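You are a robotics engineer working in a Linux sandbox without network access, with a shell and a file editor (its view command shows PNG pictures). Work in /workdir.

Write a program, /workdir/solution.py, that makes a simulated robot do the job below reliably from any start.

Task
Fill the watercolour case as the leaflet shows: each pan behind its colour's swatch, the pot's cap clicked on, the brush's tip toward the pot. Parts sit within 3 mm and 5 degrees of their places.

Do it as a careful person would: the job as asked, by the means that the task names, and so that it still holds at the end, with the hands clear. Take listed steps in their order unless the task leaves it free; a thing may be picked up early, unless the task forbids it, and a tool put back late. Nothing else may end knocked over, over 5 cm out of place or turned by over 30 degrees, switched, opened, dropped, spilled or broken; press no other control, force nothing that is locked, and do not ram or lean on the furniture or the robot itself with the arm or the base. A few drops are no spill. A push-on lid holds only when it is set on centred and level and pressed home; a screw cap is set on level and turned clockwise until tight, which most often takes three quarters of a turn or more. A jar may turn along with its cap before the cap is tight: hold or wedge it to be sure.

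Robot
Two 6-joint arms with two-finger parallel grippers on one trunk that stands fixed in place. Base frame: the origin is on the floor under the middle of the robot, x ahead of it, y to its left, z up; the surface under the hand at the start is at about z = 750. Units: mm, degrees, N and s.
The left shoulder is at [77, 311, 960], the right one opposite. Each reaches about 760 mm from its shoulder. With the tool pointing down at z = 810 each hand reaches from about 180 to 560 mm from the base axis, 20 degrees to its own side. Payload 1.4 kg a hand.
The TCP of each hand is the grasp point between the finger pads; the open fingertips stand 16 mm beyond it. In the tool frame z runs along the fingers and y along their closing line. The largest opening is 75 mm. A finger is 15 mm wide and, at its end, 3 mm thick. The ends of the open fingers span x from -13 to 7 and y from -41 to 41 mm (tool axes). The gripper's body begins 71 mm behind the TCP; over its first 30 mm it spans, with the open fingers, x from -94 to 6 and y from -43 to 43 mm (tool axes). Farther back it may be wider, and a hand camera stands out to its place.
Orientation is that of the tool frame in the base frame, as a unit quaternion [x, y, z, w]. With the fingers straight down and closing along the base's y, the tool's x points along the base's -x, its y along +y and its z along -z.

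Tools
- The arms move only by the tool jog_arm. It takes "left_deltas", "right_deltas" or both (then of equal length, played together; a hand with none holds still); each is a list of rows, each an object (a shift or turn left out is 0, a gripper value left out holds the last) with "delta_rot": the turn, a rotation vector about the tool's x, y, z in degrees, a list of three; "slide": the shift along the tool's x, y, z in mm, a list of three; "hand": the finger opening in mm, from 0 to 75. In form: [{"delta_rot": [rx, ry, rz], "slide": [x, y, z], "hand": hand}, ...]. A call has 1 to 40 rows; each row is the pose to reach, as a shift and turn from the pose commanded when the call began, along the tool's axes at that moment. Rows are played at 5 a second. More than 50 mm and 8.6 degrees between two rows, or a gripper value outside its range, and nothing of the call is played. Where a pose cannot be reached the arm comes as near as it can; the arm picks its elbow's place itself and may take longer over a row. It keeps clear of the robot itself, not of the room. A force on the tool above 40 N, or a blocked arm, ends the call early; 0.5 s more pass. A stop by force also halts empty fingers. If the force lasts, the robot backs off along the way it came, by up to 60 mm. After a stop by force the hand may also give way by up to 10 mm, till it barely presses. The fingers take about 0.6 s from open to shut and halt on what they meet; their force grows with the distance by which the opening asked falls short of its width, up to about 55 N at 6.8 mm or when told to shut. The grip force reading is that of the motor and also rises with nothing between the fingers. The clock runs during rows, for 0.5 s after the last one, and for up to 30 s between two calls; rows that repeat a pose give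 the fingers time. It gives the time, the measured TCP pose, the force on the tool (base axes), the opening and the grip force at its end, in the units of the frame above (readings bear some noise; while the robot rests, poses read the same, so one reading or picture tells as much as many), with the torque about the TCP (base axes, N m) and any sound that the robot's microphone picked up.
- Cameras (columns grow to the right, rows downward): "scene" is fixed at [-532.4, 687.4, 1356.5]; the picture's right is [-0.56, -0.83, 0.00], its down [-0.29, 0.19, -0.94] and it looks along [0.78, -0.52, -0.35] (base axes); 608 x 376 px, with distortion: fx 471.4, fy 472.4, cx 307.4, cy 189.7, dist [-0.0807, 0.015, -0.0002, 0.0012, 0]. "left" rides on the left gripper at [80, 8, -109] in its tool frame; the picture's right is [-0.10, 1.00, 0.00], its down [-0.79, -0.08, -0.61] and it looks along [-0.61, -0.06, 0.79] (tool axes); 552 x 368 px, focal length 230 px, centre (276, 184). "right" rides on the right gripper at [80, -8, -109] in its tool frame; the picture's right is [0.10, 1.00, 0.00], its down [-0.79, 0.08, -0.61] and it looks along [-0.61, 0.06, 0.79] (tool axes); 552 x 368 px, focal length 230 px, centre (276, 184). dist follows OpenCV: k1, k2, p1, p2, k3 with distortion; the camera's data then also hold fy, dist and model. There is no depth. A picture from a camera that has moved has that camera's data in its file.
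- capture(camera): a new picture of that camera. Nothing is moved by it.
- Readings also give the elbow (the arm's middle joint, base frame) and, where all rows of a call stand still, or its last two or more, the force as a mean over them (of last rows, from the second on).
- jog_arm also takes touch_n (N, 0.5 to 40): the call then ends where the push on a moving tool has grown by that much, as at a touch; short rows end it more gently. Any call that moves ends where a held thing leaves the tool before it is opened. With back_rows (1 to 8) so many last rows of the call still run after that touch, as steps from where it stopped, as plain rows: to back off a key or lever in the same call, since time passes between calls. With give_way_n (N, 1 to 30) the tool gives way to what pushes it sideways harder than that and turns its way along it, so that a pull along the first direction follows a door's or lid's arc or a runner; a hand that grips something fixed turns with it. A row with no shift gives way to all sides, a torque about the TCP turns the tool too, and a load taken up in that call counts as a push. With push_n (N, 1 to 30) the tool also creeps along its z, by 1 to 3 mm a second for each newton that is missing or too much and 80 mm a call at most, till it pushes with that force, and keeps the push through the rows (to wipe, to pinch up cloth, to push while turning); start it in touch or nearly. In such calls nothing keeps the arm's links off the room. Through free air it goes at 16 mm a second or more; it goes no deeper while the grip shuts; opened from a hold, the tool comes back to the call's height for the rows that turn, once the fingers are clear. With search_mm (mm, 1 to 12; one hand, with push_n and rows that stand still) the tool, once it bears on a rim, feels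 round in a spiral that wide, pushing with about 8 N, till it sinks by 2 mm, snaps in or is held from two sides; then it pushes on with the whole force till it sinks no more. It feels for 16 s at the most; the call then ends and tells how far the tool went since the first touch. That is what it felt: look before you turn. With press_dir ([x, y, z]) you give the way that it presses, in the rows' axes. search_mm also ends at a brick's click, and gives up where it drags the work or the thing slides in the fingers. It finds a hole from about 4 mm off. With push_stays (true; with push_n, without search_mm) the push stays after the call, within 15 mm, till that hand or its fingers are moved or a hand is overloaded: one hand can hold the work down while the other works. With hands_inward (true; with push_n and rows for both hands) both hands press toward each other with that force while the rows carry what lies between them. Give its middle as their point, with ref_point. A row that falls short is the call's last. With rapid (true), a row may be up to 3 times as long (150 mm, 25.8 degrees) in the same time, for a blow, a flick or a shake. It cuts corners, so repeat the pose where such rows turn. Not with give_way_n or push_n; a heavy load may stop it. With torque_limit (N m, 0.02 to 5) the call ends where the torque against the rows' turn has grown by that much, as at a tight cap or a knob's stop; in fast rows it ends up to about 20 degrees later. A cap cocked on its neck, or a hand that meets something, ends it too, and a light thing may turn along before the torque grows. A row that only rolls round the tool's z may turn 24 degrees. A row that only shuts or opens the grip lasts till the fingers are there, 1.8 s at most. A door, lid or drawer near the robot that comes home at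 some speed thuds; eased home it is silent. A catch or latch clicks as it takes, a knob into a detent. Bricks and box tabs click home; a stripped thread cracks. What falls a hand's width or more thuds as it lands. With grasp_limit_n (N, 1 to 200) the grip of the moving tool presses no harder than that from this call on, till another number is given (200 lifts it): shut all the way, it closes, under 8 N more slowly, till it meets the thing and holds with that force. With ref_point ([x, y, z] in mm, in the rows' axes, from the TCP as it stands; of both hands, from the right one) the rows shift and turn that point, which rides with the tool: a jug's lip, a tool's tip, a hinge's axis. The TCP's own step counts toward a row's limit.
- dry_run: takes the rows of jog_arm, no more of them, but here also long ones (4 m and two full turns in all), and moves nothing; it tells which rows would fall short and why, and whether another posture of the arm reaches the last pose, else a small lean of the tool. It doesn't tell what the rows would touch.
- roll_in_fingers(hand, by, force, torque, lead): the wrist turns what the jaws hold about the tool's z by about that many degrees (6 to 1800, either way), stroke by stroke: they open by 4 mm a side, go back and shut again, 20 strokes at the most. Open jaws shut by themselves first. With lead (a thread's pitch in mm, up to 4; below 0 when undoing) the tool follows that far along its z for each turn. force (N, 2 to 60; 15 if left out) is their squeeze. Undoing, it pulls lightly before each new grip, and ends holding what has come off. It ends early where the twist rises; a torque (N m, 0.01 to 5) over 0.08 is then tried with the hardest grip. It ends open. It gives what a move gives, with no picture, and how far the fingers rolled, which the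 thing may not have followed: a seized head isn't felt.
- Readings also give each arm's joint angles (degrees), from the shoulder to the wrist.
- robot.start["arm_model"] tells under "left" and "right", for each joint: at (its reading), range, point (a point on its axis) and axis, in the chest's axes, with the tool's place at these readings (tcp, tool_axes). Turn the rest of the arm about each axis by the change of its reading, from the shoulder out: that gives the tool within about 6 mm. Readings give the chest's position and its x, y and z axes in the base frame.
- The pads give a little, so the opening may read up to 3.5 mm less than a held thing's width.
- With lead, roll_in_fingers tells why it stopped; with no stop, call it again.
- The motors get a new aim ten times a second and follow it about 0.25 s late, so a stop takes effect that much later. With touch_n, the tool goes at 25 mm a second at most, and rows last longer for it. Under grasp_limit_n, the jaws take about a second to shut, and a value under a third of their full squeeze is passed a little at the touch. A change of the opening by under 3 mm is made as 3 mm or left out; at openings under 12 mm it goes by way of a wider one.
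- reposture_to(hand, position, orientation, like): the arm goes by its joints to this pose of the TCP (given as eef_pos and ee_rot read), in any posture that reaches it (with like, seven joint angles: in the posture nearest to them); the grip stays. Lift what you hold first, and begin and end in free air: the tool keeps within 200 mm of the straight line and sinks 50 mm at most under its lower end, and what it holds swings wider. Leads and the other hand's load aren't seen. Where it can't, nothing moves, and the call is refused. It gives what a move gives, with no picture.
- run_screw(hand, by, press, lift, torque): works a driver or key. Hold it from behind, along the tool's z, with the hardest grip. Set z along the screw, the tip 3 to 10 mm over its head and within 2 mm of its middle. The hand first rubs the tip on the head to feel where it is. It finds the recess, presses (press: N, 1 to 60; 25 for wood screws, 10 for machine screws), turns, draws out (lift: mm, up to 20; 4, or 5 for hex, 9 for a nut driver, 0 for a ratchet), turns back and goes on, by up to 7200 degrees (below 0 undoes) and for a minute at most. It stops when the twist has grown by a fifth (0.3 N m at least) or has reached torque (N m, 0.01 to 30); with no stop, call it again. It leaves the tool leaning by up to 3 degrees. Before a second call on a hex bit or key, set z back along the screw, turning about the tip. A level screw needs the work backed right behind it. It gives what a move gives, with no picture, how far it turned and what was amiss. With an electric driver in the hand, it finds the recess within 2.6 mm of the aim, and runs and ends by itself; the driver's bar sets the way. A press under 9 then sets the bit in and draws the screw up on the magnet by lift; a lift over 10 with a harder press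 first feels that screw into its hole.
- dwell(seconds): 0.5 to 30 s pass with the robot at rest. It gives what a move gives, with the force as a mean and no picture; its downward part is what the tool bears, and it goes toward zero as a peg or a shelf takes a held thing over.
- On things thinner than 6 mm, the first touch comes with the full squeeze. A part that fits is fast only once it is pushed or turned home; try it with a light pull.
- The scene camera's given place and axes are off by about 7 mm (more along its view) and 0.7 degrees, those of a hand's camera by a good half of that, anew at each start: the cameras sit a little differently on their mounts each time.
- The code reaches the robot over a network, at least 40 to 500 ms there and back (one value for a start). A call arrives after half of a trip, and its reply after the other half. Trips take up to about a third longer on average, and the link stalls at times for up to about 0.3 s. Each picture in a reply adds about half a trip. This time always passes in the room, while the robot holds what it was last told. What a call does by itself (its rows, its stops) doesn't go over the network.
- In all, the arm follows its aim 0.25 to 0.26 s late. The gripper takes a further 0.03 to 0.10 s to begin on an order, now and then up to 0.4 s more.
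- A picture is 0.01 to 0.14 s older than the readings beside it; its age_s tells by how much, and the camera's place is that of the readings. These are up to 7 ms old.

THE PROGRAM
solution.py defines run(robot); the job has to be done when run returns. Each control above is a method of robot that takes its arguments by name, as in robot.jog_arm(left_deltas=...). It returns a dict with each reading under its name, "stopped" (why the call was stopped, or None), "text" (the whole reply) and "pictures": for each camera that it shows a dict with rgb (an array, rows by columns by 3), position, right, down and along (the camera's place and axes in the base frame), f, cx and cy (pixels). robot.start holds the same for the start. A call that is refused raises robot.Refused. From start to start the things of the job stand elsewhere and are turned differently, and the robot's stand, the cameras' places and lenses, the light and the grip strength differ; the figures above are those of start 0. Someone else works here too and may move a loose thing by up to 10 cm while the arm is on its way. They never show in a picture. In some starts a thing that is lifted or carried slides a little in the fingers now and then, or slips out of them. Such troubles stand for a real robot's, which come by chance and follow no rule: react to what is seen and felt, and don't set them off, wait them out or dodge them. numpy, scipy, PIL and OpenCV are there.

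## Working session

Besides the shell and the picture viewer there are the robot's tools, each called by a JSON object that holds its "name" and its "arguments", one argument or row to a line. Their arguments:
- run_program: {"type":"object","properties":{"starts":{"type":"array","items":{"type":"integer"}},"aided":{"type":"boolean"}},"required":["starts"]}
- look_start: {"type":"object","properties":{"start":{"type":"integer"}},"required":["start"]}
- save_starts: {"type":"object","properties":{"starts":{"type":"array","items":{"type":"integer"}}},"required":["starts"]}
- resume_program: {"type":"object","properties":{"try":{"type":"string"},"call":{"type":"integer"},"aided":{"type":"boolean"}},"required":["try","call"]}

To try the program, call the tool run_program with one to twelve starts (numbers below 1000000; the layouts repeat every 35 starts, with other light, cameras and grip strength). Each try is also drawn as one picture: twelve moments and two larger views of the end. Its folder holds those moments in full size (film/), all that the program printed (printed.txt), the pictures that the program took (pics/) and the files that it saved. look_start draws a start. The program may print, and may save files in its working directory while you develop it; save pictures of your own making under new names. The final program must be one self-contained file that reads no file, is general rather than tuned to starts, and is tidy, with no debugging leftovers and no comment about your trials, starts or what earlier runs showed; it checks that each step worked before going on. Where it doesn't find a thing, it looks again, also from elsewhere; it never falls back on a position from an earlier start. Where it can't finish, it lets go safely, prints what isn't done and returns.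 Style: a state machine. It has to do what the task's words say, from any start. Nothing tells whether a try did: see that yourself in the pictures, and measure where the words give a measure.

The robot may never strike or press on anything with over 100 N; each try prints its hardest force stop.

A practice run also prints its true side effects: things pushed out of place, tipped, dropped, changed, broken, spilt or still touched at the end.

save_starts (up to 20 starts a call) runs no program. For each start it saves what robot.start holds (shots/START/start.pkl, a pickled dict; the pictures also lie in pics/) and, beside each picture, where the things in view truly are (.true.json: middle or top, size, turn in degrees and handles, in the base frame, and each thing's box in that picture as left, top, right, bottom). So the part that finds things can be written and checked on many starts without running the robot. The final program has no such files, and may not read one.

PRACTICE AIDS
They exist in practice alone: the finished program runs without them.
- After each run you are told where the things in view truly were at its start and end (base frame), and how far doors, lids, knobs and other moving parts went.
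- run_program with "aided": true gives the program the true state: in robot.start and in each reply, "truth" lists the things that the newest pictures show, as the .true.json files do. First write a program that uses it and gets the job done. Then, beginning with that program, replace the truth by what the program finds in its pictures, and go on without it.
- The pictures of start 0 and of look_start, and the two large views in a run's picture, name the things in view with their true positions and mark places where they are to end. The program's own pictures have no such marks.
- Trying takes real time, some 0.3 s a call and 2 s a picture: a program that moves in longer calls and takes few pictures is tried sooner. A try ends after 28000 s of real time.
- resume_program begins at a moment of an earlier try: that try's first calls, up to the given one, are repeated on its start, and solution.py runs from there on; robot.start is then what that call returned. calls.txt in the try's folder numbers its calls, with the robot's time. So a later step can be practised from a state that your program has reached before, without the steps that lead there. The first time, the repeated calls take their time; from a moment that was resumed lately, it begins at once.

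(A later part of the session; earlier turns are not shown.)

View /workdir/tmp/a.png

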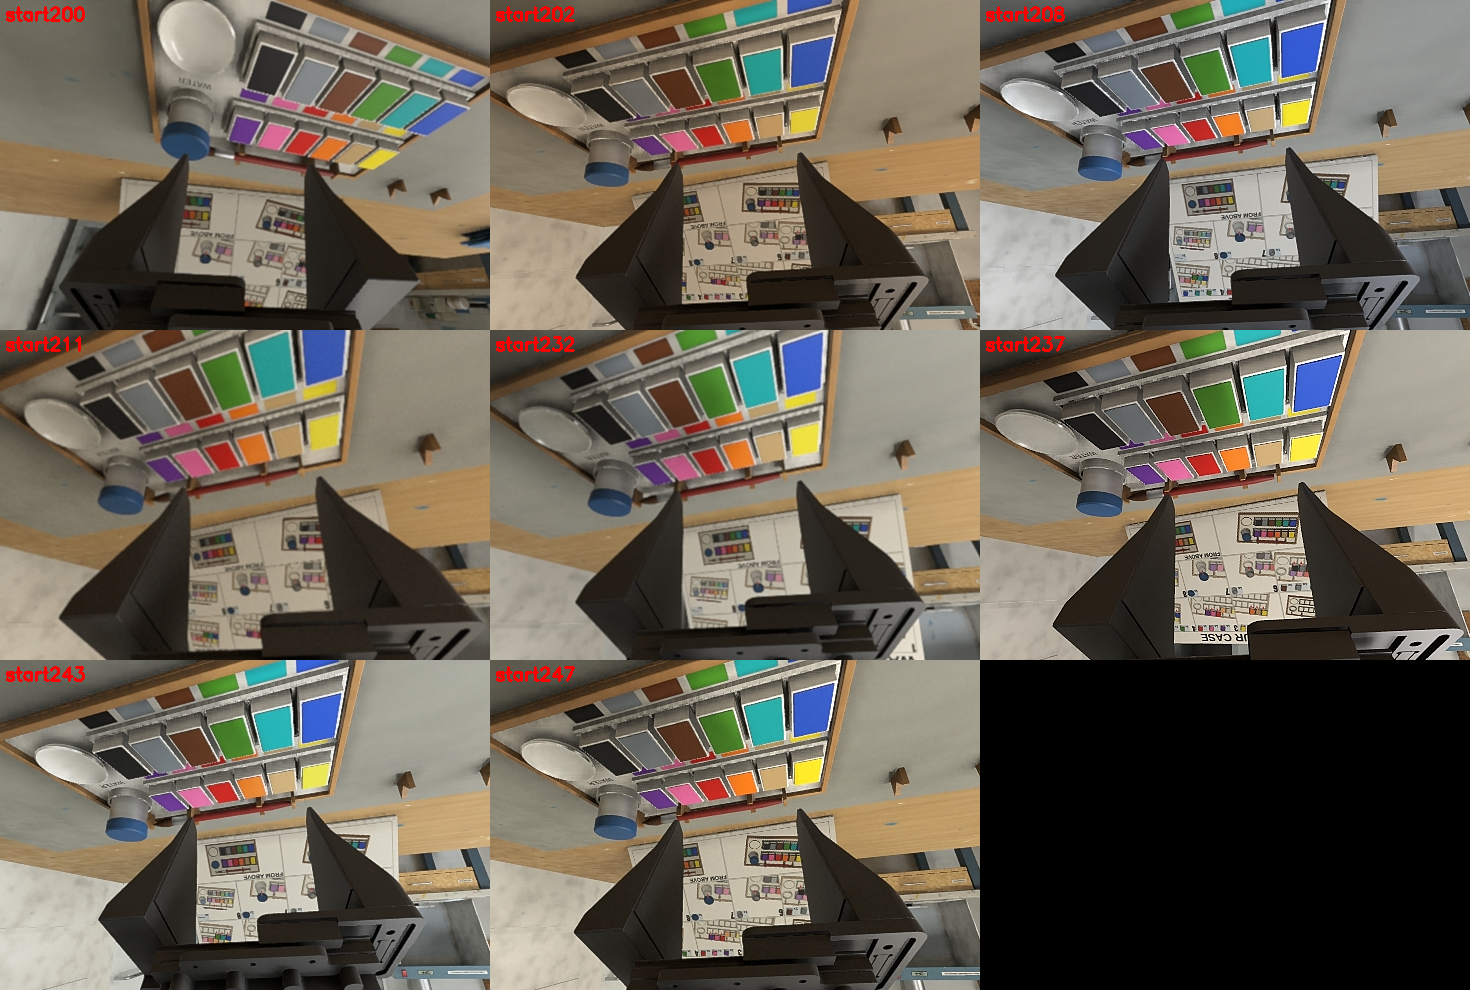

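```bash
cd /workdir && cat build.sh && wc -l src/* && ls && ls runs 2>/dev/null | tail -20
```

```text
#!/bin/sh
# build.sh final | build.sh 'OPT.update(...)'
cd /workdir
cat src/a_geometry.py src/b_vision.py src/c_models.py src/d_arm.py src/e_world.py src/f_job.py > solution.py
if [ "$1" != final ]; then cat src/z_dev.py >> solution.py; echo "$1" >> solution.py; fi
python -m py_compile solution.py
   133 src/a_geometry.py
   219 src/b_vision.py
   517 src/c_models.py
   194 src/d_arm.py
   330 src/e_world.py
   518 src/f_job.py
   123 src/z_dev.py
  2034 total
__pycache__
ba0.py
build.sh
case1.py
crop.py
e1.py
e2.py
e3.py
ed.py
explib.py
fing0.py
fing1.py
kerr.py
kfit.py
kin.py
lib.py
mont.py
pic.py
pics
replay.py
runs
s.sh
shots
show.py
solution.py
src
src_v1
src_v2
src_v3
src_v4
src_v5
start0
tmp
v.sh
vis0.py
vis1.py
030_start167
030_start171
030_start173
030_start177
031_start192
031_start193
031_start197
031_start200
031_start202
031_start208
031_start211
031_start212
032_start200
032_start202
032_start208
032_start211
032_start232
032_start237
032_start243
032_start247
```

```bash
cd /workdir && cat src/f_job.py | sed -n 1,420p
```

```text
# ---------------------------------------------------------------- the job

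class State(enum.Enum):
    SURVEY = enum.auto()      # calibrate the arms, find the case and the parts
    CHOOSE = enum.auto()      # take up the leaflet's next step
    SEARCH = enum.auto()      # look for a part whose place is not known
    PLAN = enum.auto()        # choose arm, grip and destination
    PICK = enum.auto()
    SET_ASIDE = enum.auto()   # lay the part on the table, for another grip or the other arm
    PUT = enum.auto()         # steer the part into its place
    CHECK = enum.auto()       # see that it sits there
    PRESS = enum.auto()       # click the cap on
    REVIEW = enum.auto()      # see that all parts still sit in their places
    RECOVER = enum.auto()
    FINISH = enum.auto()
    DONE = enum.auto()


Plan = namedtuple("Plan", "cost arm grip opening pick_stance put_stance spare")
Margin = namedtuple("Margin", "room spare")   # between the hand and other things, and to the joints' limits

HOVER = 27                    # height of a carried part above the case's floor
BACK_OFF = pose(-Z * 45)
MOST_LEAN = 49
AMPLE, SCANT = Margin(0.5, 6.5), Margin(-1.5, 2)
MOST_TRIES, MOST_TROUBLES, MOST_REVIEWS = 16, 12, 3


class Job:
    def __init__(self, robot):
        self.arms = [Arm(robot, "left"), Arm(robot, "right")]
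        self.world = World()
        self.place = self.thing = self.way = self.first_hold = self.slipped_hold = None
        self.last_seen, self.blocked, self.clicked = {}, [], False
        self.tries, self.troubles, self.reviews = Counter(), 0, 0

    def run(self):
        state = State.SURVEY
        while state is not State.DONE:
            state = self.step(state)
        missing = [place.name for place in PLACES if not self.world.seated(place)]
        print("Not done: " + ", ".join(missing) if missing else "The case is filled.")

    def step(self, state):
        try:
            return getattr(self, state.name.lower())()
        except (Trouble, ValueError, cv2.error) as trouble:
            print(f"{state.name.lower()}: {trouble}")
            self.troubles += 1
            if state is State.FINISH:
                return State.DONE
            return State.RECOVER if self.troubles < MOST_TROUBLES else State.FINISH

    # ---- looking and moving

    def look(self):
        view = self.arm.capture()
        view.anchored = self.world.anchor(self.arm, view)
        return view

    def travel(self, T, opening=None):
        held = self.world.held
        self.arm.travel(T, self.world.headroom, 25 if held else 45, None if held else opening)

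    def park(self):
        arm = self.arm
        if not arm.parked:
            self.travel(pose(arm.points[0] * (X + Y) + (230, arm.side * 90, 950)) @ leaning(0))
            arm.parked = True

    def use(self, arm):
        if arm is not self.arm:
            self.park()
            self.arm = arm

    def nearest_arm(self, point):
        return min(self.arms, key=lambda arm: np.linalg.norm(arm.points[1] - point))

    def aim(self, point, away, bearing):
        """Points the hand at a spot, from that far and about that way. Tells whether it could."""
        for swing, pitch in sorted(itertools.product((0, -20, 20, -40, 40), (10, 18, 26, 34, 42)),
                                   key=lambda option: abs(option[0]) + option[1]):
            T = pose(point) @ turn(Z * (bearing + swing)) @ leaning(pitch) @ pose(-Z * away)
            if self.arm.solve(T)[1] > 4:
                self.travel(T, 75)
                return True
        return False

    def find_case(self):
        """Looks about until the case shows, and gives that view."""
        arm = self.arm
        spots = [(x, arm.side * y, 760) for x, y in ((500, 20), (480, 180), (400, 0), (580, 120), (460, -120))]
        for spot in ([] if self.world.case is None else [self.world.case[:3, 3]]) + spots:
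            if self.aim(spot, 160, -arm.side * 15):
                if not arm.measured:
                    arm.measure_mount()
                view = self.look() if arm.measured else None
                if view and view.anchored:
                    return view
        return None

    # ---- finding things

    def survey(self):
        for arm in self.arms:
            self.use(arm)
            view = self.find_case()
            if not view:
                print("the case is not to be seen")
                return State.FINISH
            arm.cast = arm.cast * colour_cast(view, self.world.case)
            for x, y, away, bearing in ((-30, 60, 110, -45), (-20, 90, 100, 10), (-45, 240, 150, -35),
                                        (-40, 270, 130, 35), (70, 250, 120, 0)):
                if self.aim(apply(self.world.case, (x, arm.side * y, 0)), away, arm.side * bearing):
                    view = self.look()
                    if view.anchored or arm.practised:
                        self.world.notice(view)
        return State.CHOOSE

    def choose(self):
        world, self.troubles = self.world, 0
        for place in PLACES:
            ready = place is not CAP_PLACE or world.seated(POT_PLACE) and not self.clicked
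            if ready and not world.seated(place) and self.tries[place.name] < MOST_TRIES:
                self.place, self.thing = place, world.thing_for(place)
                self.tries[place.name] += 1
                if not self.thing:
                    return State.SEARCH
                self.thing.shape = place.shape
                return State.PLAN
        return State.REVIEW

    def lose(self, T):
        """Forgets the part, which is to be sought around a pose."""
        self.last_seen[self.place.name] = T[:3, 3] * (X + Y) + Z * self.world.height(0)
        self.world.things.remove(self.thing)

    def search(self):
        world, name = self.world, self.place.name
        spots = [apply(world.case, (x, y, 0)) for y in (300, 150, 0, -150, -300) for x in (-110, 60)]
        if name in self.last_seen:
            last = self.last_seen[name]
            spots = [last, last] + sorted(spots, key=lambda spot: np.linalg.norm(spot - last))
        for count, spot in enumerate(spots, self.tries[name]):
            self.use(self.nearest_arm(spot))
            views = []
            for bearing in (-25, 25):
                if self.aim(spot, 125, self.arm.side * (bearing - 12 * (count % 3))):
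                    views.append(self.look())
                    world.notice(views[-1])
                    if world.thing_for(self.place):
                        return State.CHOOSE
            if len(views) == 2 and distance(views[0].camera, views[1].camera) > 30:
                world.discover(views, self.place.shape)
                if world.thing_for(self.place):
                    return State.CHOOSE
        self.tries[name] += 3
        return State.CHOOSE

    # ---- planning

    def destination(self):
        """The part's pose in its place."""
        world = self.world
        if self.place is CAP_PLACE:
            return raised(levelled(world.seated(POT_PLACE).pose, world.height(0)), self.place.seat[2, 3])
        return world.case @ self.place.seat

    def stance(self, arm, T, grip, opening, margin=SCANT):
        """The cost and the turn of the part at pose T with which an arm best has that grip on it."""
        options, rise = [], max(15, self.world.height(HOVER) - T[2, 3])
        for stance in self.thing.shape.symmetries:
            tool = T @ stance @ grip.pose
            lean, heel_down = 180 - tilt(tool), np.arcsin(np.clip(tool[2, 0], -1, 1)) / RAD
            if lean > MOST_LEAN or heel_down > self.thing.shape.most_heel_down or any(
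                    within(gap(tool, failed), (8, 8, 8, 16, 16, 16)) for failed in self.blocked):
                continue
            spare = arm.solve(tool)[1]
            if spare > margin.spare:
                spare = min(spare, arm.solve(raised(tool, rise))[1], arm.solve(tool @ BACK_OFF)[1])
            if spare > margin.spare:
                room = self.world.clearance(tool, opening, self.thing)
                if room > margin.room:
                    options.append((max(0, 11 - spare) / 3 + max(0, 3 - room) / 2 + lean / 60, stance))
        return min(options, key=lambda option: option[0], default=None)

    def best_plan(self, grips, source, spare, margin):
        """The best way to take the part from a pose to its place, or to a spare spot."""
        plans, goal = [], self.destination() if spare is None else spare
        for grip, arm in itertools.product(sorted(grips, key=lambda grip: grip.cost), self.arms):
            if any(plan.cost < grip.cost for plan in plans):
                break
            put = self.stance(arm, goal, grip, grip.width, margin._replace(room=SCANT.room))
            for play in self.thing.shape.plays if put else ():
                pick = self.stance(arm, source, grip, grip.width + play, margin)
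                if pick:
                    cost = grip.cost + pick[0] + put[0] + (14 - play) / 8
                    plans.append(Plan(cost, arm, grip, grip.width + play, pick[1], put[1], spare))
        return min(plans, key=lambda plan: plan.cost, default=None)

    def plans(self, margin):
        """Ways to go on with the part, the best first: straight to its place, by a spare spot, or by turning it."""
        thing, shape, spares = self.thing, self.thing.shape, self.world.spare_poses(self.thing, self.place)
        if not thing.tumbled:
            fitting = [grip for grip in shape.grips() if grip.width == shape.width]
            yield self.best_plan(fitting, thing.pose, None, margin)
            for spare in spares[:4]:
                if self.best_plan(fitting, spare, None, margin):
                    yield self.best_plan(shape.grips(), thing.pose, spare, margin)
        if tilt(thing.pose) > 8:
            grips = [grip for grip in shape.turning_grips()
                     if any(self.stance(arm, thing.pose, grip, grip.width, margin) for arm in self.arms)]
            for T in shape.turning_poses():
                for spare in spares[:2] + spares[-1:] if tilt(T) < tilt(thing.pose) + 10 else ():
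                    yield self.best_plan(grips, thing.pose, raised(spare @ T, -underside(shape, T)), margin)

    def plan(self):
        self.way = next((plan for margin in (AMPLE, SCANT) for plan in self.plans(margin) if plan), None)
        if self.way:
            return State.PICK
        print(f"no way to take the {self.place.name}")
        self.blocked.clear()
        self.lose(self.thing.pose)
        self.tries[self.place.name] += 2
        return State.CHOOSE

    # ---- picking

    def grasp_pose(self):
        return self.thing.pose @ self.way.pick_stance @ self.way.grip.pose

    def relocate(self, view):
        """Measures the part where it was last seen. Tells whether it is still there."""
        thing = self.thing
        for search in (12, 24):
            if thing.tumbled:
                pivot = pose(apply(thing.pose, thing.shape.middle))
                result = best_fit(fit([view], thing.shape.contour, thing.pose, TUMBLED, reach, pivot=pivot)
                                  for reach in (0, search))
            else:
                result = self.world.settle(view, thing.shape, thing.pose, search)
            if result.quality > (0.45 if thing.tumbled else 0.6) and result.support > 0.3:
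                thing.pose = result.pose
                return True
        return False

    def pick(self):
        thing, plan, world = self.thing, self.way, self.world
        self.use(plan.arm)
        arm = self.arm
        self.travel(self.grasp_pose() @ BACK_OFF, max(plan.opening, 50))
        view = self.look()
        world.notice(view)
        if not self.relocate(view):
            self.lose(thing.pose)
            return State.CHOOSE
        thing.pose = thing.shape.right_way_up(view, thing.pose)
        if (world.thing_for(self.place) is not thing or arm.solve(self.grasp_pose())[1] < 0
                or world.clearance(self.grasp_pose(), plan.opening, thing) < -3):
            return State.CHOOSE
        arm.move(self.grasp_pose() @ pose(-Z * 16), 20, plan.opening)
        failure = self.grasp()
        if failure:
            self.lose(thing.pose)
            raise Trouble(failure)
        world.held, world.hold = thing, inverse(arm.tool) @ thing.pose @ plan.pick_stance
        world.hold[1, 3] = 0
        self.first_hold, self.slipped_hold, arm.heard_snap = world.hold, world.hold, False
        self.blocked.clear()
        if not thing.tumbled:
            self.measure_hold(self.look())
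        arm.lift(max(15, world.height(HOVER) - underside(thing.shape, thing.pose)))
        return State.PUT if plan.spare is None else State.SET_ASIDE

    def grasp(self):
        """Brings the fingers round the part by sight and shuts them. Tells what went wrong, if anything."""
        arm = self.arm
        for gain in (1, 0.7, 0.7, 0):
            if not self.relocate(self.look()):
                return "the part has gone"
            miss = untwist(inverse(arm.tool) @ self.grasp_pose())
            if not gain or within(miss, (2, 1.5, 1.5, 2, 3, 2)):
                break
            arm.move(arm.tool @ twist(gain * miss))
        if miss[2] > 2.8:
            self.blocked.append(self.grasp_pose())
            return "something is in the fingers' way"
        arm.shut(self.thing.shape.squeeze)
        return None if self.grips() else "the fingers did not close on the part"

    def grips(self):
        return abs(self.arm.opening - self.way.grip.width + 1) < 4

    def measure_hold(self, view):
        """Measures how the part sits in the fingers, in which it may slide and swing."""
        def attempt(hold, swing, slack, search):
            guess = pinch @ turn(Y * swing) @ inverse(pinch) @ view.tool @ hold
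            return locate([view], shape, guess, slack, search=search, reaches=(6, 4, 3, 2, 2)[not search:],
                          pivot=pinch, screens=screens)

        shape, (up_x, _, up_z) = self.thing.shape, view.tool[2, :3]
        pinch = view.tool @ pose(FINGERTIP - 4 * Z, rotation(Y * np.arctan2(up_x, up_z) / RAD))
        screens = View.hand if shape is BRUSH else lambda view: []
        best, latest = (attempt(hold, 0, IN_HAND, 0) for hold in (self.first_hold, self.slipped_hold))
        rough = best_fit(attempt(self.slipped_hold, swing, SLIPPED, 16) for swing in (0, 7, -7, 16, -16))
        slipped = best_fit([rough] + [attempt(inverse(view.tool) @ rough.pose, swing, SLIPPED, 0) for swing in (4, -4)])
        if latest.score > best.score + 0.04:
            best = latest
        if slipped.score > best.score + 0.07 and slipped.quality > best.quality + 0.12:
            best, self.slipped_hold = slipped, inverse(view.tool) @ slipped.pose
        if best.quality < (0.4 if isinstance(shape, Round) else 0.5):
            raise Trouble("the part does not show between the fingers")
        self.world.hold = inverse(view.tool) @ best.pose

    # ---- putting

    def let_go(self):
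        arm, world = self.arm, self.world
        self.thing.pose = arm.tool @ world.hold @ inverse(self.way.put_stance)
        world.held = None
        arm.open(arm.opening + (3.2 if self.thing.is_like(PAN) else 7))
        arm.lift(18, 6)
        arm.move(arm.tool @ pose(-Z * 20), 20, max(50, self.way.grip.width + 20))

    def set_aside(self):
        arm, world, thing, plan = self.arm, self.world, self.thing, self.way
        spots = [] if plan.spare is None else [plan.spare]
        for spot in spots + world.spare_poses(thing, self.place) + [thing.pose]:
            put = self.stance(arm, spot, plan.grip, plan.grip.width)
            if put:
                break
        self.way = plan._replace(put_stance=put[1] if put else plan.pick_stance)
        tool = spot @ self.way.put_stance @ plan.grip.pose
        sag = underside(thing.shape, spot) - underside(thing.shape, alike(thing.shape, tool @ world.hold, spot))
        tool, turned = raised(tool, sag - 0.5), thing.tumbled or tilt(spot) > 8
        self.travel(raised(tool, 25))
        self.look()
        arm.move(tool, 6)
        self.let_go()
        if turned:
            thing.pose = thing.shape.at_rest(spot)
        if not thing.tumbled and (turned or not self.relocate(self.look())):
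            self.lose(thing.pose)
        return State.CHOOSE

    def miss(self, goal, hidden=False):
        """How the held part is seen to be off a pose. A hidden part is taken to be held as before."""
        view = self.look()
        if not view.anchored:
            raise Trouble("the case is not where it was")
        if not hidden:
            self.measure_hold(view)
        return gap(goal, self.arm.tool @ self.world.hold)

    def steer(self, goal):
        """Brings the held part to a pose in free air, by sight."""
        target, tolerance = goal, np.array([0.7, 0.7, 2.4, 2, 2, 1.2])
        for _ in range(5):
            self.arm.move(target @ inverse(self.world.hold), 8)
            miss = self.miss(goal)
            if within(miss, tolerance):
                return
            target = nudged(goal, miss * np.where(np.abs(miss) < tolerance / 2, 1, 0.3))

    def lower(self, aim):
        """Lowers the held part for as long as it sinks. Gives how it is then off its aim, None if it is in."""
        shape, height = self.thing.shape, np.inf
        for _ in range(3):
            self.arm.move(raised(aim, 0.8) @ inverse(self.world.hold), 5)
            miss = self.miss(aim, hidden=shape is BRUSH)      # its ends go behind the stops
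            if within(miss, (2.5, 2.5, 0.65 * shape.rim, 4, 4, 3)) or shape is CAP and self.arm.heard_snap:
                return None
            if miss[2] > height - 1 or np.hypot(*miss[3:5]) > 3:
                break
            height = miss[2]
        return miss

    def put(self):
        world, shape = self.world, self.thing.shape
        goal, case = self.destination() @ self.way.put_stance, world.case
        above = raised(goal, max(shape.rim + 10, world.height(HOVER) - goal[2, 3]))
        self.travel(above @ inverse(world.hold))
        self.miss(above)
        if world.case is not case:
            return State.RECOVER
        aim = goal
        for slide in (3, -3, 0):
            if not self.holds_as_planned():
                raise Trouble("the part has slipped in the fingers")
            self.steer(raised(aim, shape.rim + 3))
            miss = self.lower(aim)
            if miss is None:
                self.let_go()
                return State.PRESS if shape is CAP else State.CHECK
            if shape is BRUSH:      # an end has caught on its stop
                aim = goal @ pose(X * slide)
            else:                   # the side that has caught stands higher: a cap goes toward it, the others away
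                high_side = np.cross(Z, miss[3:]) / max(np.hypot(*miss[3:5]), 4)
                aim = pose(high_side * (0.5 if shape is CAP else -1)) @ aim
        raise Trouble("the part does not go in")

    def holds_as_planned(self):
        return within(untwist(self.way.grip.pose @ self.world.hold), (12, 5, 7, 8, 15, 8))

    def sits(self, thing, place, views):
        """Measures a part as if it sat in its place, and as if it lay askew. Tells whether it sits there."""
        def attempt(guess, slack):
            return locate(views, thing.shape, guess, slack, search=8, screens=self.world.screens(thing))

        seat = alike(thing.shape, self.world.case @ place.seat, thing.pose)
        guesses = [thing.pose] + [raised(seat, 2.5) @ turn(7 * axis) for axis in (X, -X, Y, -Y)]
        best = likelier(thing.shape, attempt(seat, SEATED), best_fit(attempt(T, ASKEW) for T in guesses), 0.06)
        if best.quality < 0.6 or best.support < 0.25:
            return False
        thing.pose = best.pose
        leeway = (4.2 if place is BRUSH_PLACE else 2.6, 2.6, 2.6)     # the brush has play between its stops
        return np.linalg.norm(departure(thing.shape, best.pose, seat) @ seat[:3, :3] / leeway, axis=1).max() < 1
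```

```bash
cd /workdir && sed -n 420,520p src/f_job.py; cat src/d_arm.py
```

```text
        return np.linalg.norm(departure(thing.shape, best.pose, seat) @ seat[:3, :3] / leeway, axis=1).max() < 1

    def confirm(self, thing, place, views):
        """Tells whether a part sits in its place, looking from more sides if it does not seem to."""
        views = [view for view in views if view.anchored]
        if views and self.sits(thing, place, views):
            return True
        spot, views = apply(self.world.case, place.seat[:3, 3]), []
        self.use(self.nearest_arm(spot))
        for bearing in (-30, 15):
            if self.aim(spot, 80, self.arm.side * bearing):
                views = [view for view in views + [self.look()] if view.anchored]
                if views and self.sits(thing, place, views):
                    return True
        return False

    def check(self):
        views = [] if self.place is BRUSH_PLACE else [self.look()]
        self.thing.place = self.place if self.confirm(self.thing, self.place, views) else None
        return State.CHOOSE

    def press_pose(self):
        """The tool's pose with its shut fingers on the cap, as upright as the arm well reaches."""
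        top, options = pose(apply(self.destination(), Z * (CAP.height + 2))), []
        for pitch, yaw in itertools.product(range(6, 40, 2), range(-45, 46, 15)):
            tool = top @ turn(Z * yaw) @ leaning(pitch) @ pose((-FINGER_FRONT, 0, -FINGERTIP[2]))
            spare = min(self.arm.solve(T)[1] for T in (tool, raised(tool, 30)))
            if spare > 2:
                options.append((pitch + abs(yaw) / 30 + 3 * max(0, 6 - spare), tool))
        if not options:
            raise Trouble("the cap is out of reach")
        return min(options, key=lambda option: option[0])[1]

    def press(self):
        arm, cap = self.arm, self.thing
        if not self.relocate(self.look()) and not arm.heard_snap:
            return State.CHOOSE
        miss = gap(self.destination(), alike(CAP, cap.pose, self.destination()))
        if not arm.heard_snap and within(miss, (3, 3, 4.5, 6, 6, 180)):
            tool = self.press_pose()
            self.travel(raised(tool, 20), 0)
            self.look()
            arm.move(raised(tool, 3))
            for force in (8, 14, 20, 25, 30, 38):
                arm.push_down(force)
                if arm.heard_snap or np.hypot(*gap(tool, arm.tool)[:2]) > 7:
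                    break
            arm.lift(30)
            arm.move(arm.tool @ pose(-Z * 20), 20, 60)
        if not arm.heard_snap:
            return State.CHOOSE
        self.clicked, cap.place = True, CAP_PLACE
        return State.CHECK

    # ---- ending

    def review(self):
        world, views = self.world, []
        for arm in sorted(self.arms, key=lambda arm: arm is not self.arm):
            self.use(arm)
            if self.aim(apply(world.case, (15, arm.side * 50, 0)), 120, -arm.side * 10):
                views.append(self.look())
        hidden = POT_PLACE if world.seated(CAP_PLACE) else None
        amiss = [thing for thing in world.things
                 if thing.place and thing.place is not hidden and not self.confirm(thing, thing.place, views)]
        for thing in amiss:
            thing.place = None
        self.reviews += 1
        return State.CHOOSE if amiss and self.reviews < MOST_REVIEWS else State.FINISH

    def recover(self):
        arm, world = self.arm, self.world
        if world.held and not self.grips():
            self.lose(arm.tool @ world.hold)
            world.held = None
        if not world.held and arm.gripping:
            arm.open(min(75, arm.opening + 4))
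        arm.lift(30, least_spare=3)
        if not all(arm.measured for arm in self.arms):
            return State.SURVEY
        if not world.held:
            return State.PRESS if self.place is CAP_PLACE and arm.heard_snap and not self.clicked else State.CHOOSE
        self.tries[self.place.name] += 1
        if self.way.spare is None and self.holds_as_planned() and self.tries[self.place.name] % 3 and self.find_case():
            put = self.stance(arm, self.destination(), self.way.grip, self.way.grip.width)
            if put:
                self.way = self.way._replace(put_stance=put[1])
                return State.PUT
        return State.SET_ASIDE

    def finish(self):
        if self.world.held:
            self.set_aside()
        self.park()
        return State.DONE


def run(robot):
    Job(robot).run()


# ---------------------------------------------------------------- an arm

class Trouble(Exception):
    """A step did not go as planned."""


class Arm:
    """An arm's motion in the world's frame. Its readings are off, so it carries a model
    of their errors (joint offsets and a shift of its base), fitted to sightings of the case."""

    JOINTS = [0, 1, 3, 4, 5, 6]
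    STRAIGHTEST_ELBOW, LONGEST_REACH, TRUNK_FRONT = 22, 620, 195
    WRIST, HEEL = (-44, 0, -180), (-110, 0, -110)
    ERROR_SPREAD = np.array([6, 3, 3, 3, 3, 3, 25, 25, 25])
    SIGHTING_SPREAD = np.array([0.8, 0.8, 0.8, 0.2, 0.2, 0.2])

    def __init__(self, robot, name):
        self.robot, self.name, self.side = robot, name, 1 if name == "left" else -1
        model = robot.start["arm_model"][name]
        chest = pose(robot.start["chest position"], np.transpose(robot.start["chest axes"]))
        self.zero, self.limits, points, axes = (np.array(model[key], float)[self.JOINTS]
                                                for key in ("at", "range", "point", "axis"))
        self.limits[2, 0] = self.STRAIGHTEST_ELBOW
        self.points, self.axes = apply(chest, points), unit(axes @ chest[:3, :3].T)
        self.tool_at_zero = twist(untwist(chest @ pose(model["tcp"], np.transpose(model["tool_axes"]))))
        self.mount, self.cast = camera_mount(self.side), np.ones(3)
        self.error, self.trim, self.sightings = np.zeros(9), np.eye(4), []
        self.parked, self.measured, self.gripping, self.heard_snap = True, False, False, False
        self.take_readings(robot.start)

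    def chain(self, joints):
        """The tool's pose at these joint angles, and its Jacobian."""
        T, points, axes = np.eye(4), [], []
        for point, axis, angle in zip(self.points, self.axes, joints - self.zero):
            points.append(T[:3, :3] @ point + T[:3, 3])
            axes.append(T[:3, :3] @ axis)
            R = rotation(axis * angle)
            T = T @ pose(point - R @ point, R)
        T = T @ self.tool_at_zero
        return T, np.vstack([np.cross(axes, T[:3, 3] - points).T * RAD, np.transpose(axes)])

    def invert(self, T, joints):
        weights, last = np.array([1, 1, 1, 4, 4, 4]), np.inf
        for _ in range(40):
            reached, jacobian = self.chain(joints)
            miss, A = gap(reached, T) * weights, jacobian * weights[:, None]
            size = np.linalg.norm(miss)
            if size < 0.02 or abs(last - size) < 0.002 * size:
                break
            step = np.linalg.solve(A.T @ A + 0.02 * np.eye(6), A.T @ miss)
            joints, last = joints + step * min(1, 25 / np.abs(step).max()), size
            joints[2] = max(joints[2], self.STRAIGHTEST_ELBOW - 5)
        return joints, size < 0.3

    def predict(self, joints):
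        return pose(self.error[6:]) @ self.chain(joints + self.error[:6])[0]

    @property
    def tool(self):
        return self.trim @ self.predict(self.joints)

    @property
    def practised(self):
        return len(self.sightings) >= 3

    def solve(self, T):
        """The joint readings for a pose of the tool, and how many degrees they have to spare."""
        near_trunk = apply(T, [self.mount[:3, 3], self.HEEL])[:, 0].min() < self.TRUNK_FRONT
        T = pose(-self.error[6:]) @ T
        if near_trunk or np.linalg.norm(apply(T, self.WRIST) - self.points[1]) > self.LONGEST_REACH:
            return self.joints, -np.inf
        joints, reached = self.invert(T, np.array([20, 50, 70, 50, 90, 0.0]))
        joints = joints - self.error[:6]
        spare = np.minimum(joints - self.limits[:, 0], self.limits[:, 1] - joints)
        spare[2] /= 3       # a nearly straight arm moves and reads erratically
        return joints, spare.min() if reached else -np.inf

    def sighted(self, tool, exact):
        """Takes in where the tool was seen to be."""
        if exact:
            self.sightings = [(joints, T) for joints, T in self.sightings if np.abs(joints - self.joints).max() > 4]
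            self.sightings.append((self.joints, tool))
            for _ in range(3):
                rows, misses = [np.diag(1 / self.ERROR_SPREAD)], [-self.error / self.ERROR_SPREAD]
                for joints, T in self.sightings:
                    jacobian = np.c_[self.chain(joints + self.error[:6])[1], np.eye(6, 3)]
                    rows.append(jacobian / self.SIGHTING_SPREAD[:, None])
                    misses.append(gap(self.predict(joints), T) / self.SIGHTING_SPREAD)
                self.error = self.error + np.linalg.lstsq(np.vstack(rows), np.concatenate(misses), rcond=None)[0]
        self.trim = tool @ inverse(self.predict(self.joints))

    def take_readings(self, reply):
        name = self.name
        self.reading = pose(reply[name + "_eef_pos"], Rotation.from_quat(reply[name + "_ee_rot"]).as_matrix())
        self.joints = self.invert(self.reading, np.array(reply[name + "_joint angles"], float)[self.JOINTS])[0]
        self.opening = reply[name + "_grip_width"]

    def listen(self, reply):
        self.heard_snap |= any(sound in str(reply.get("heard")) for sound in ("snap", "click"))

    def jog(self, rows, **options):
        try:
            reply = self.robot.jog_arm(**{self.name + "_deltas": rows}, **options)
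        except self.robot.Refused as refusal:
            raise Trouble(refusal) from None
        self.take_readings(reply)
        self.listen(reply)
        if reply["stopped"] and "touch_n" not in options:
            raise Trouble(reply["stopped"])
        return reply

    def follow(self, stops, pace, opening=None):
        """Goes through poses given as the arm reads them, by at most `pace` a row."""
        poses = [self.reading]
        for stop in stops:
            last, step = poses[-1], untwist(inverse(poses[-1]) @ stop)
            count = 1 + int(max(np.linalg.norm(step[:3]) / pace, np.linalg.norm(step[3:]) / 7))
            poses += [last @ twist(step * (k + 1) / count) for k in range(count)]
        poses += poses[-1:] * 2
        hand = {} if opening is None else {"hand": float(opening)}
        for first in range(0, len(poses) - 1, 24):
            steps = [untwist(inverse(poses[first]) @ T) for T in poses[first + 1:first + 25]]
            self.jog([{"slide": step[:3].tolist(), "delta_rot": step[3:].tolist(), **hand} for step in steps])

    def joints_for(self, T):
        joints, spare = self.solve(inverse(self.trim) @ T)
        if spare < -1:
            raise Trouble("out of reach")
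        return joints

    def move(self, T, pace=10, opening=None):
        """A short, straight move."""
        self.follow([self.chain(self.joints_for(T))[0]], pace, opening)

    def lift(self, height, pace=10, least_spare=-1):
        """Goes up, as straight as the arm reaches. An open finger that lies under a part draws back first."""
        if not self.gripping and abs(self.tool[2, 1]) > 0.2:
            self.move(self.tool @ pose(-Z * 14), pace)
        inward = unit(self.points[1] - self.tool[:3, 3])
        poses = [pose(way * height) @ self.tool for way in (Z, 0.7 * Z, 0.4 * Z, -self.tool[:3, 2], Z + inward)]
        spares = [min(self.solve(inverse(self.trim) @ T)[1], least_spare) for T in poses]
        if max(spares) >= -1:
            self.move(poses[np.argmax(spares)], pace)

    def travel(self, T, headroom, pace, opening=None):
        """A long move. `headroom` tells by how much a pose on the way has to be raised."""
        self.trim, self.parked = np.eye(4), False
        start, joints = self.tool, self.joints_for(T)
        count = 2 + int(max(distance(start, T) / 20, np.abs(joints - self.joints).max() / 5))
        shares = np.linspace(0, 1, count)
        route = [self.joints + share * (joints - self.joints) for share in shares]
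        poses = [self.predict(joints) for joints in route]
        rises = np.array([start[2, 3] + share * (T[2, 3] - start[2, 3]) - P[2, 3] for share, P in zip(shares, poses)])
        extra = np.pad([headroom(raised(P, rise)) for P, rise in zip(poses, rises)], 1)
        rises += np.max([extra[:-2], extra[1:-1], extra[2:]], axis=0)
        stops = [raised(self.chain(joints)[0], rise) for joints, rise in zip(route, rises)]
        self.follow(stops + [self.chain(joints)[0]], pace, opening)

    def push_down(self, force):
        """Presses down. The soft wrist would make a leaning hand slide ahead, so the push aims behind."""
        down = unit(-Z - 0.6 * self.tool[:3, 2] * (X + Y)) @ self.tool[:3, :3]
        if force <= 30:
            self.jog([{"slide": [0, 0, 0]}] * 8, push_n=force, press_dir=down.tolist())
        else:
            self.jog([{"slide": (down * depth).tolist()} for depth in range(1, 16)], touch_n=force - 30)

    def open(self, opening):
        self.gripping = False
        self.jog([{"hand": float(opening)}] * 2)

    def shut(self, force):
        self.gripping = True
        self.jog([{"hand": 0.0}] * 3, grasp_limit_n=force)

    def capture(self):
        reply = self.robot.capture(camera=self.name)
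        self.listen(reply)
        return View(reply["pictures"][self.name], self.cast, self.tool, self.mount, self.opening)

    def measure_mount(self):
        """Finds where the camera sits on the hand, from the fingers' outlines."""
        views = []
        for opening in (14, 40, 75):
            self.open(opening)
            views.append(self.capture())
        tool = views[0].tool
        for view in views:
            view.tool = tool
        result = fit(views, finger_edges, tool, (4, 4, 4, 0.3, 0.3, 0.3), reaches=(20, 14, 8, 4, 3, 2),
                     screens=lambda view: [])
        if result.quality > 0.5:
            self.mount, self.measured = inverse(result.pose) @ tool @ self.mount, True
```

```bash
cd /workdir && sed -n 40,60p runs/032_start202/log.txt; echo ----; sed -n 62,80p runs/032_start232/log.txt; cat src/z_dev.py
```

```text
== SET_ASIDE yellow pan #48 t 96.5
   #55 A3.3 q0.84 s0.40 reloc [-158.9 100.2 -18.6 -0.2] t0 q0.81/0.76 fz-18.2 err[1.1 0.2 0.0]
== PLAN yellow pan left cost 6.8 pitch 34 open 41  cpu 1.1
== PICK yellow pan #55 t 109.8
   #60 A3.4 q0.80 s0.22 reloc [-159.1 99.8 -18.7 -0.2] t0 q1.00/0.92 fz-18.9 miss [-0.5 4.3 45.4] err[0.9 -0.2 -0.1]
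   #62 none q0.75 s0.12 reloc [-158.9 100.3 -19.2 -0.1] t0 q1.00/0.90 fz-19.2 miss [1.7 -0.1 17.0] err[1.0 0.3 -0.6]
   #64 none q0.94 s0.09 reloc [-159.4 100.7 -18.9 0.0] t1 q1.00/0.85 fz-18.9 miss [-0.3 -0.4 -0.8] err[0.6 0.6 -0.3]
   #66 A0.3 q0.90 s0.08 hold [0.4 -0.4 -0.1] q0.93/0.78 w 26.1 err[0.7 0.1 -0.2]
== PUT yellow pan #67 t 136.7
   #69 A1.2 q1.00 s0.38 SLIP [-0.7 1.4 4.7] q0.92/0.67 at [-0.3 -1.9 25.0 -0.7 -4.6 -0.3] err[1.0 0.2 0.5]
put: out of reach
== RECOVER yellow pan #69 t 141.0
== SET_ASIDE yellow pan #70 t 143.6
   #77 A0.3 q0.85 s0.26 reloc [-162.6 102.2 -18.8 0.2] t0 q1.00/0.90 fz-18.7 err[0.4 0.2 -0.2]
== PLAN yellow pan left cost 6.7 pitch 34 open 41  cpu 1.3
== PICK yellow pan #77 t 155.9
   #79 A1.5 q0.82 s0.23 reloc [-163.4 101.9 -18.6 0.2] t0 q1.00/0.92 fz-18.5 miss [0.9 0.6 43.1] err[-0.5 -0.1 0.0]
   #81 none q0.74 s0.12 reloc [-163.1 103.1 -18.8 0.3] t0 q1.00/0.94 fz-18.8 miss [1.0 0.9 17.4] err[-0.2 1.1 -0.2]
   #83 none q0.92 s0.09 reloc [-163.1 103.6 -18.7 0.8] t0 q1.00/0.86 fz-18.7 miss [1.4 0.1 0.0] err[-0.2 1.5 -0.1]
   #85 A0.4 q0.90 s0.08 hold [1.2 0.3 0.1] q0.99/0.82 w 26.1 err[-0.5 0.3 0.2]
== PUT yellow pan #86 t 170.7
----
== PLAN beige pan left cost 6.6 pitch 34 open 41  cpu 0.3
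== PICK beige pan #85 t 144.5
   #87 none q0.56 s0.23 reloc [-79.3 264.3 -8.4 1.3] t1 q1.00/0.92 fz-8.3 miss [-1.1 2.2 46.1] err[0.6 2.3 0.2]
   #89 none q0.62 s0.19 reloc [-79.2 264.3 -8.7 1.3] t0 q0.95/0.84 fz-8.7 miss [0.7 -0.4 17.1] err[0.7 2.3 -0.1]
   #91 A1.7 q0.85 s0.13 reloc [-80.7 262.8 -7.9 0.7] t0 q0.78/0.72 fz-7.4 miss [0.8 -0.5 -0.8] err[-0.7 0.8 0.7]
   #93 A0.3 q0.83 s0.14 hold [1.6 0.1 -0.2] q0.93/0.70 w 26.0 err[-0.4 0.9 -0.4]
== PUT beige pan #94 t 158.6
   #96 A0.6 q0.94 s0.42 SLIP [-1.2 0.3 9.4] q0.81/0.73 at [2.6 -0.4 29.8 -0.1 -9.6 0.1] err[1.0 0.6 2.3] TILT2
put: out of reach
== RECOVER beige pan #96 t 162.9
   #99 A0.9 q0.94 s0.68
== PUT beige pan #99 t 168.0
put: out of reach
== RECOVER beige pan #99 t 168.0
== SET_ASIDE beige pan #100 t 170.1
   #107 A1.9 q0.78 s0.20 reloc [-161.2 47.9 -18.3 -4.8] t0 q1.00/0.90 fz-15.8 err[-1.2 -1.1 0.3]
== PLAN beige pan left cost 6.6 pitch 34 open 41  cpu 0.3
== PICK beige pan #107 t 181.2
   #109 none q0.76 s0.18 reloc [-162.2 45.9 -16.7 -4.9] t0 q1.00/0.87 fz-16.5 miss [-1.1 -2.7 43.4] err[-2.2 -3.1 1.9]


# ======================= development only =======================
import pickle, sys, time, traceback
np.set_printoptions(precision=2, suppress=True, linewidth=220)
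_print = print; LOGF = []
def print(*a, **k):
    import io; b = io.StringIO(); _print(*a, file=b); LOGF.append(b.getvalue())
    if OPT.get('replay'): _print(*a)
class Rec:
    def __init__(s, r): s.r, s.start, s.log, s.n, s.clock = r, r.start, [], 0, 0; s.Refused = r.Refused
    def jog_arm(s, **k):
        o = s.r.jog_arm(**k); s.n += 1; s.clock = o.get('clock')
        s.log.append(('jog', k, {a: b for a, b in o.items() if a != 'pictures'}))
        ex = [l for l in o['text'].split('\n') if l and not l.startswith(('stops so far', 'left_', 'right_', 'clock', 'chest', 'left joints', 'right joints'))]
        if ex or o['stopped']: print(' ! #%d t=%s' % (s.n, o['clock']), ex)
        return o
    def capture(s, **k):
        o = s.r.capture(**k); s.n += 1; p = dict(o['pictures'][k['camera']]); p['rgb'] = cv2.imencode('.png', p['rgb'])[1]
        s.log.append(('cap', k, dict(pic=p, truth=o.get('truth')))); s.truth = o.get('truth')
        return o
R_ = None; FITS = []; OPT = {}
def C_(j, T): return untwist(inverse(j.world.case) @ T) if j.world.case is not None else untwist(T)
def wrap(cls, name, after):
    f = getattr(cls, name)
    def g(self, *a, **k):
        o = f(self, *a, **k); after(self, o, *a, **k); return o
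    setattr(cls, name, g)
_fit = fit
def fit(views, edges_from, guess, *a, **k):
    o = _fit(views, edges_from, guess, *a, **k); FITS.append((R_.n, edges_from, o)); return o
_step = Job.step
def step(self, state):
    t = time.process_time()
    if state.name not in ('CHOOSE', 'PLAN'): print('==', state.name, self.place and self.place.name, '#%d' % R_.n, 't', R_.clock)
    o = _step(self, state)
    if state.name == 'SURVEY':
        for a in self.arms: print(a.name, 'err', a.error, 'n', len(a.sightings), 'mount', untwist(inverse(camera_mount(a.side)) @ a.mount))
        for p in PLACES:
            th = self.world.thing_for(p); print('  ', p.name, th and '%s n%d c%.2f' % (C_(self, th.pose)[[0, 1, 2, 5]].round(1), th.sightings, th.is_like(PAN) and colour_costs(th.colours)[PLACES.index(p)]))
        print('   things', len(self.world.things))
        if OPT.get('survey'): return State.DONE
    if state.name == 'PLAN' and self.way:
        w = self.way; print('== PLAN', self.place.name, w.arm.name, 'cost %.1f' % w.cost, 'pitch %.0f' % (180 - tilt(w.grip.pose)), 'open', w.opening, '' if w.spare is None else 'SPARE t%.0f>%.0f w%d' % (tilt(self.thing.pose), tilt(w.spare), w.grip.width), *([w.grip.pose[0, 3].round(), untwist(w.pick_stance)[3], untwist(w.put_stance)[3]] if self.place is BRUSH_PLACE else []), 'cpu %.1f' % (time.process_time() - t))
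    return o
Job.step = step
_anchor = World.anchor
def anchor(self, arm, view):
    t = view.tool; n = len(FITS); c = self.case; o = _anchor(self, arm, view); f = max((f[2] for f in FITS[n:]), key=lambda f: f.quality, default=None)
    view.n = R_.n; view.note = '#%d %s' % (R_.n, ('A%.1f q%.2f s%.2f' % (distance(t, view.tool), f.quality, f.support) if o else 'none' + (' q%.2f s%.2f' % (f.quality, f.support) if f else '')))
    if c is not None and c is not self.case: print(' ! case shifted', gap(c, self.case))
    if OPT.get('state') in ('survey', 'search', 'recover', 'review'): print('  ', view.note)
    OPT['view'] = view; return o
World.anchor = anchor
_s2 = Job.step
def step2(self, state): OPT['state'] = state.name.lower(); return _s2(self, state)
Job.step = step2
wrap(Arm, 'measure_mount', lambda s, o: print('   mount q%.2f' % FITS[-1][2].quality))
_settle = World.settle
def settle(self, *a, **k):
    n = len(FITS); o = _settle(self, *a, **k); OPT['free'] = FITS[n][2]; return o
World.settle = settle
def V_(a, n=1): return '[' + ' '.join('%.*f' % (n, x + 0) for x in np.round(a, n)) + ']'
def E_(s, T, name):
    """estimate minus truth, case frame"""
    tr = R_.truth or []; key = {'brush': 'mop brush'}.get(name, name.replace(' pan', ' paint pan'))
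    c = [x for x in tr if 'case' in x['name']]; t = [x for x in tr if x['name'] == key]
    if c: OPT['tc'] = c[0]
    if not t or 'tc' not in OPT: return ''
    c, t = OPT['tc'], t[0]; C = pose((*c['centre'][:2], 768.6), rotation(Z * (c['yaw'] + 90)))
    return 'err' + V_(apply(inverse(s.world.case) @ T, Z * (0 if name == 'brush' else t['size'][2] / 2)) - apply(inverse(C), t['centre'])) + (' TILT%d' % t['tilt'] if t['tilt'] > 1 else '')
def F_(T):
    f = next((f[2] for f in FITS[::-1][:90] if distance(f[2].pose, T) < 1e-6), FITS[-1][2]); return 'q%.2f/%.2f' % (f.quality, f.score)
wrap(Job, 'relocate', lambda s, o, v: print('  ', v.note, 'reloc' if o else 'RELOC FAILED', V_(C_(s, s.thing.pose)[[0, 1, 2, 5]]), 't%.0f' % tilt(s.thing.pose), F_(s.thing.pose), 'fz%.1f' % C_(s, OPT['free'].pose)[2], *(['miss', V_(untwist(inverse(s.arm.tool) @ s.grasp_pose())[:3])] if OPT['state'] == 'pick' else []), E_(s, s.thing.pose, s.place.name)))
wrap(Job, 'measure_hold', lambda s, o, v: print('  ', v.note, 'SLIP' if np.allclose(s.slipped_hold, s.world.hold) else 'hold', V_(untwist(inverse(s.way.grip.pose @ s.world.hold))[[0, 2, 4]]), F_(v.tool @ s.world.hold), *(['at', V_(gap(s.destination() @ s.way.put_stance, v.tool @ s.world.hold))] if OPT['state'] == 'put' else ['w', s.arm.opening]), E_(s, v.tool @ s.world.hold, s.place.name)))
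def sits_(s, o, th, p, vs):
    if not (o and OPT['state'] == 'review'): print('  ', vs[-1].note, 'sits' if o else 'SITS NOT', p.name, V_(untwist(inverse(s.world.case @ p.seat) @ alike(th.shape, th.pose, s.world.case @ p.seat))), F_(th.pose), 'seated %.2f' % max(f[2].score for f in FITS[-12:-10]), 'askew %.2f' % max(f[2].score for f in FITS[-10:]), E_(s, th.pose, p.name))
wrap(Job, 'sits', sits_)
wrap(Arm, 'push_down', lambda s, o, f: print('   push', f, V_(s.tool[:3, 3]), 'lean %.0f' % (180 - tilt(s.tool)), R_.log[-1][2][s.name + '_force']))
def run(robot):
    global R_
    R_ = Rec(robot); job = None
    try:
        job = OPT['job'] = Job(R_)
        for p in PLACES:
            if OPT.get('only') and not any(k in p.name for k in OPT['only']): job.tries[p.name] = 99
        job.run()
    except Exception: print(traceback.format_exc()); _print(traceback.format_exc()[-600:])
    finally:
        print('calls', R_.n, 'pics', sum(l[0] == 'cap' for l in R_.log), 'cpu %.0f' % time.process_time(), 'troubles', job.troubles)
        if not OPT.get('replay'):
            pickle.dump((robot.start, R_.log), open('rec.pkl', 'wb')); pickle.dump(VIEWS, open('views.pkl', 'wb')); open('log.txt', 'w').write(''.join(LOGF)); _print(LOGF[-2][:150] + LOGF[-1], end='')
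VIEWS = []
_look = Job.look
def look(self):
    v = _look(self); w = self.world
    VIEWS.append(dict(n=R_.n, tool=v.tool, mount=v.mount, opening=v.opening, state=OPT['state'], place=self.place and self.place.name, hold=w.hold if w.held else None, case=w.case, anchored=v.anchored,
                      thing=self.thing and self.thing.pose, things=[(next((k for k in PANS if PANS[k] is t.shape), type(t.shape).__name__), t.pose, t.place and t.place.name) for t in w.things], stands=[T for T, _ in w.stands]))
    return v
Job.look = look
def search_(s, o):
    key = {'brush': 'mop brush'}.get(s.place.name, s.place.name.replace(' pan', ' paint pan')); t = s.world.thing_for(s.place)
    tr = next((x for l in R_.log[::-1][:30] if l[0] == 'cap' for x in l[2]['truth'] or [] if x['name'] == key), None)
    print(' ! searched', s.place.name, t and V_(C_(s, t.pose), 0), 'true', tr and (tr['centre'], tr['yaw'], tr['tilt']), t and E_(s, t.pose, s.place.name))
wrap(Job, 'search', search_)
# test scene: some pans are first set down gently on their side, end or top
_plans = Job.plans
def plans(self, margin):
    todo = OPT.get('lay', {}).get(self.place.name.split()[0]); PAN = self.place.shape
    if todo:
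        roll, th = np.array(todo[0], float), self.thing
        grips = [g for g in PAN.turning_grips() if any(self.stance(a, th.pose, g, g.width + 3, margin) for a in self.arms)]
        for spare in self.world.spare_poses(th, self.place):
            for sign in (1, -1):
                T = turn(Z * (90 * (roll[1] == 0) + OPT.get('yaw', 20))) @ turn(sign * roll)
                w = self.best_plan(grips, th.pose, raised(spare @ T, -underside(PAN, T)), margin)
                if w: todo.pop(0); print(' ! LAYING', self.place.name, roll); OPT['forget'] = not todo; yield w; return
        todo.clear(); print(' ! cannot lay')
    yield from _plans(self, margin)
Job.plans = plans
def forget_(s, o):
    if OPT.pop('forget', 0) and s.thing in s.world.things: s.lose(s.thing.pose); s.tries[s.place.name] = 1
wrap(Job, 'set_aside', forget_)
```

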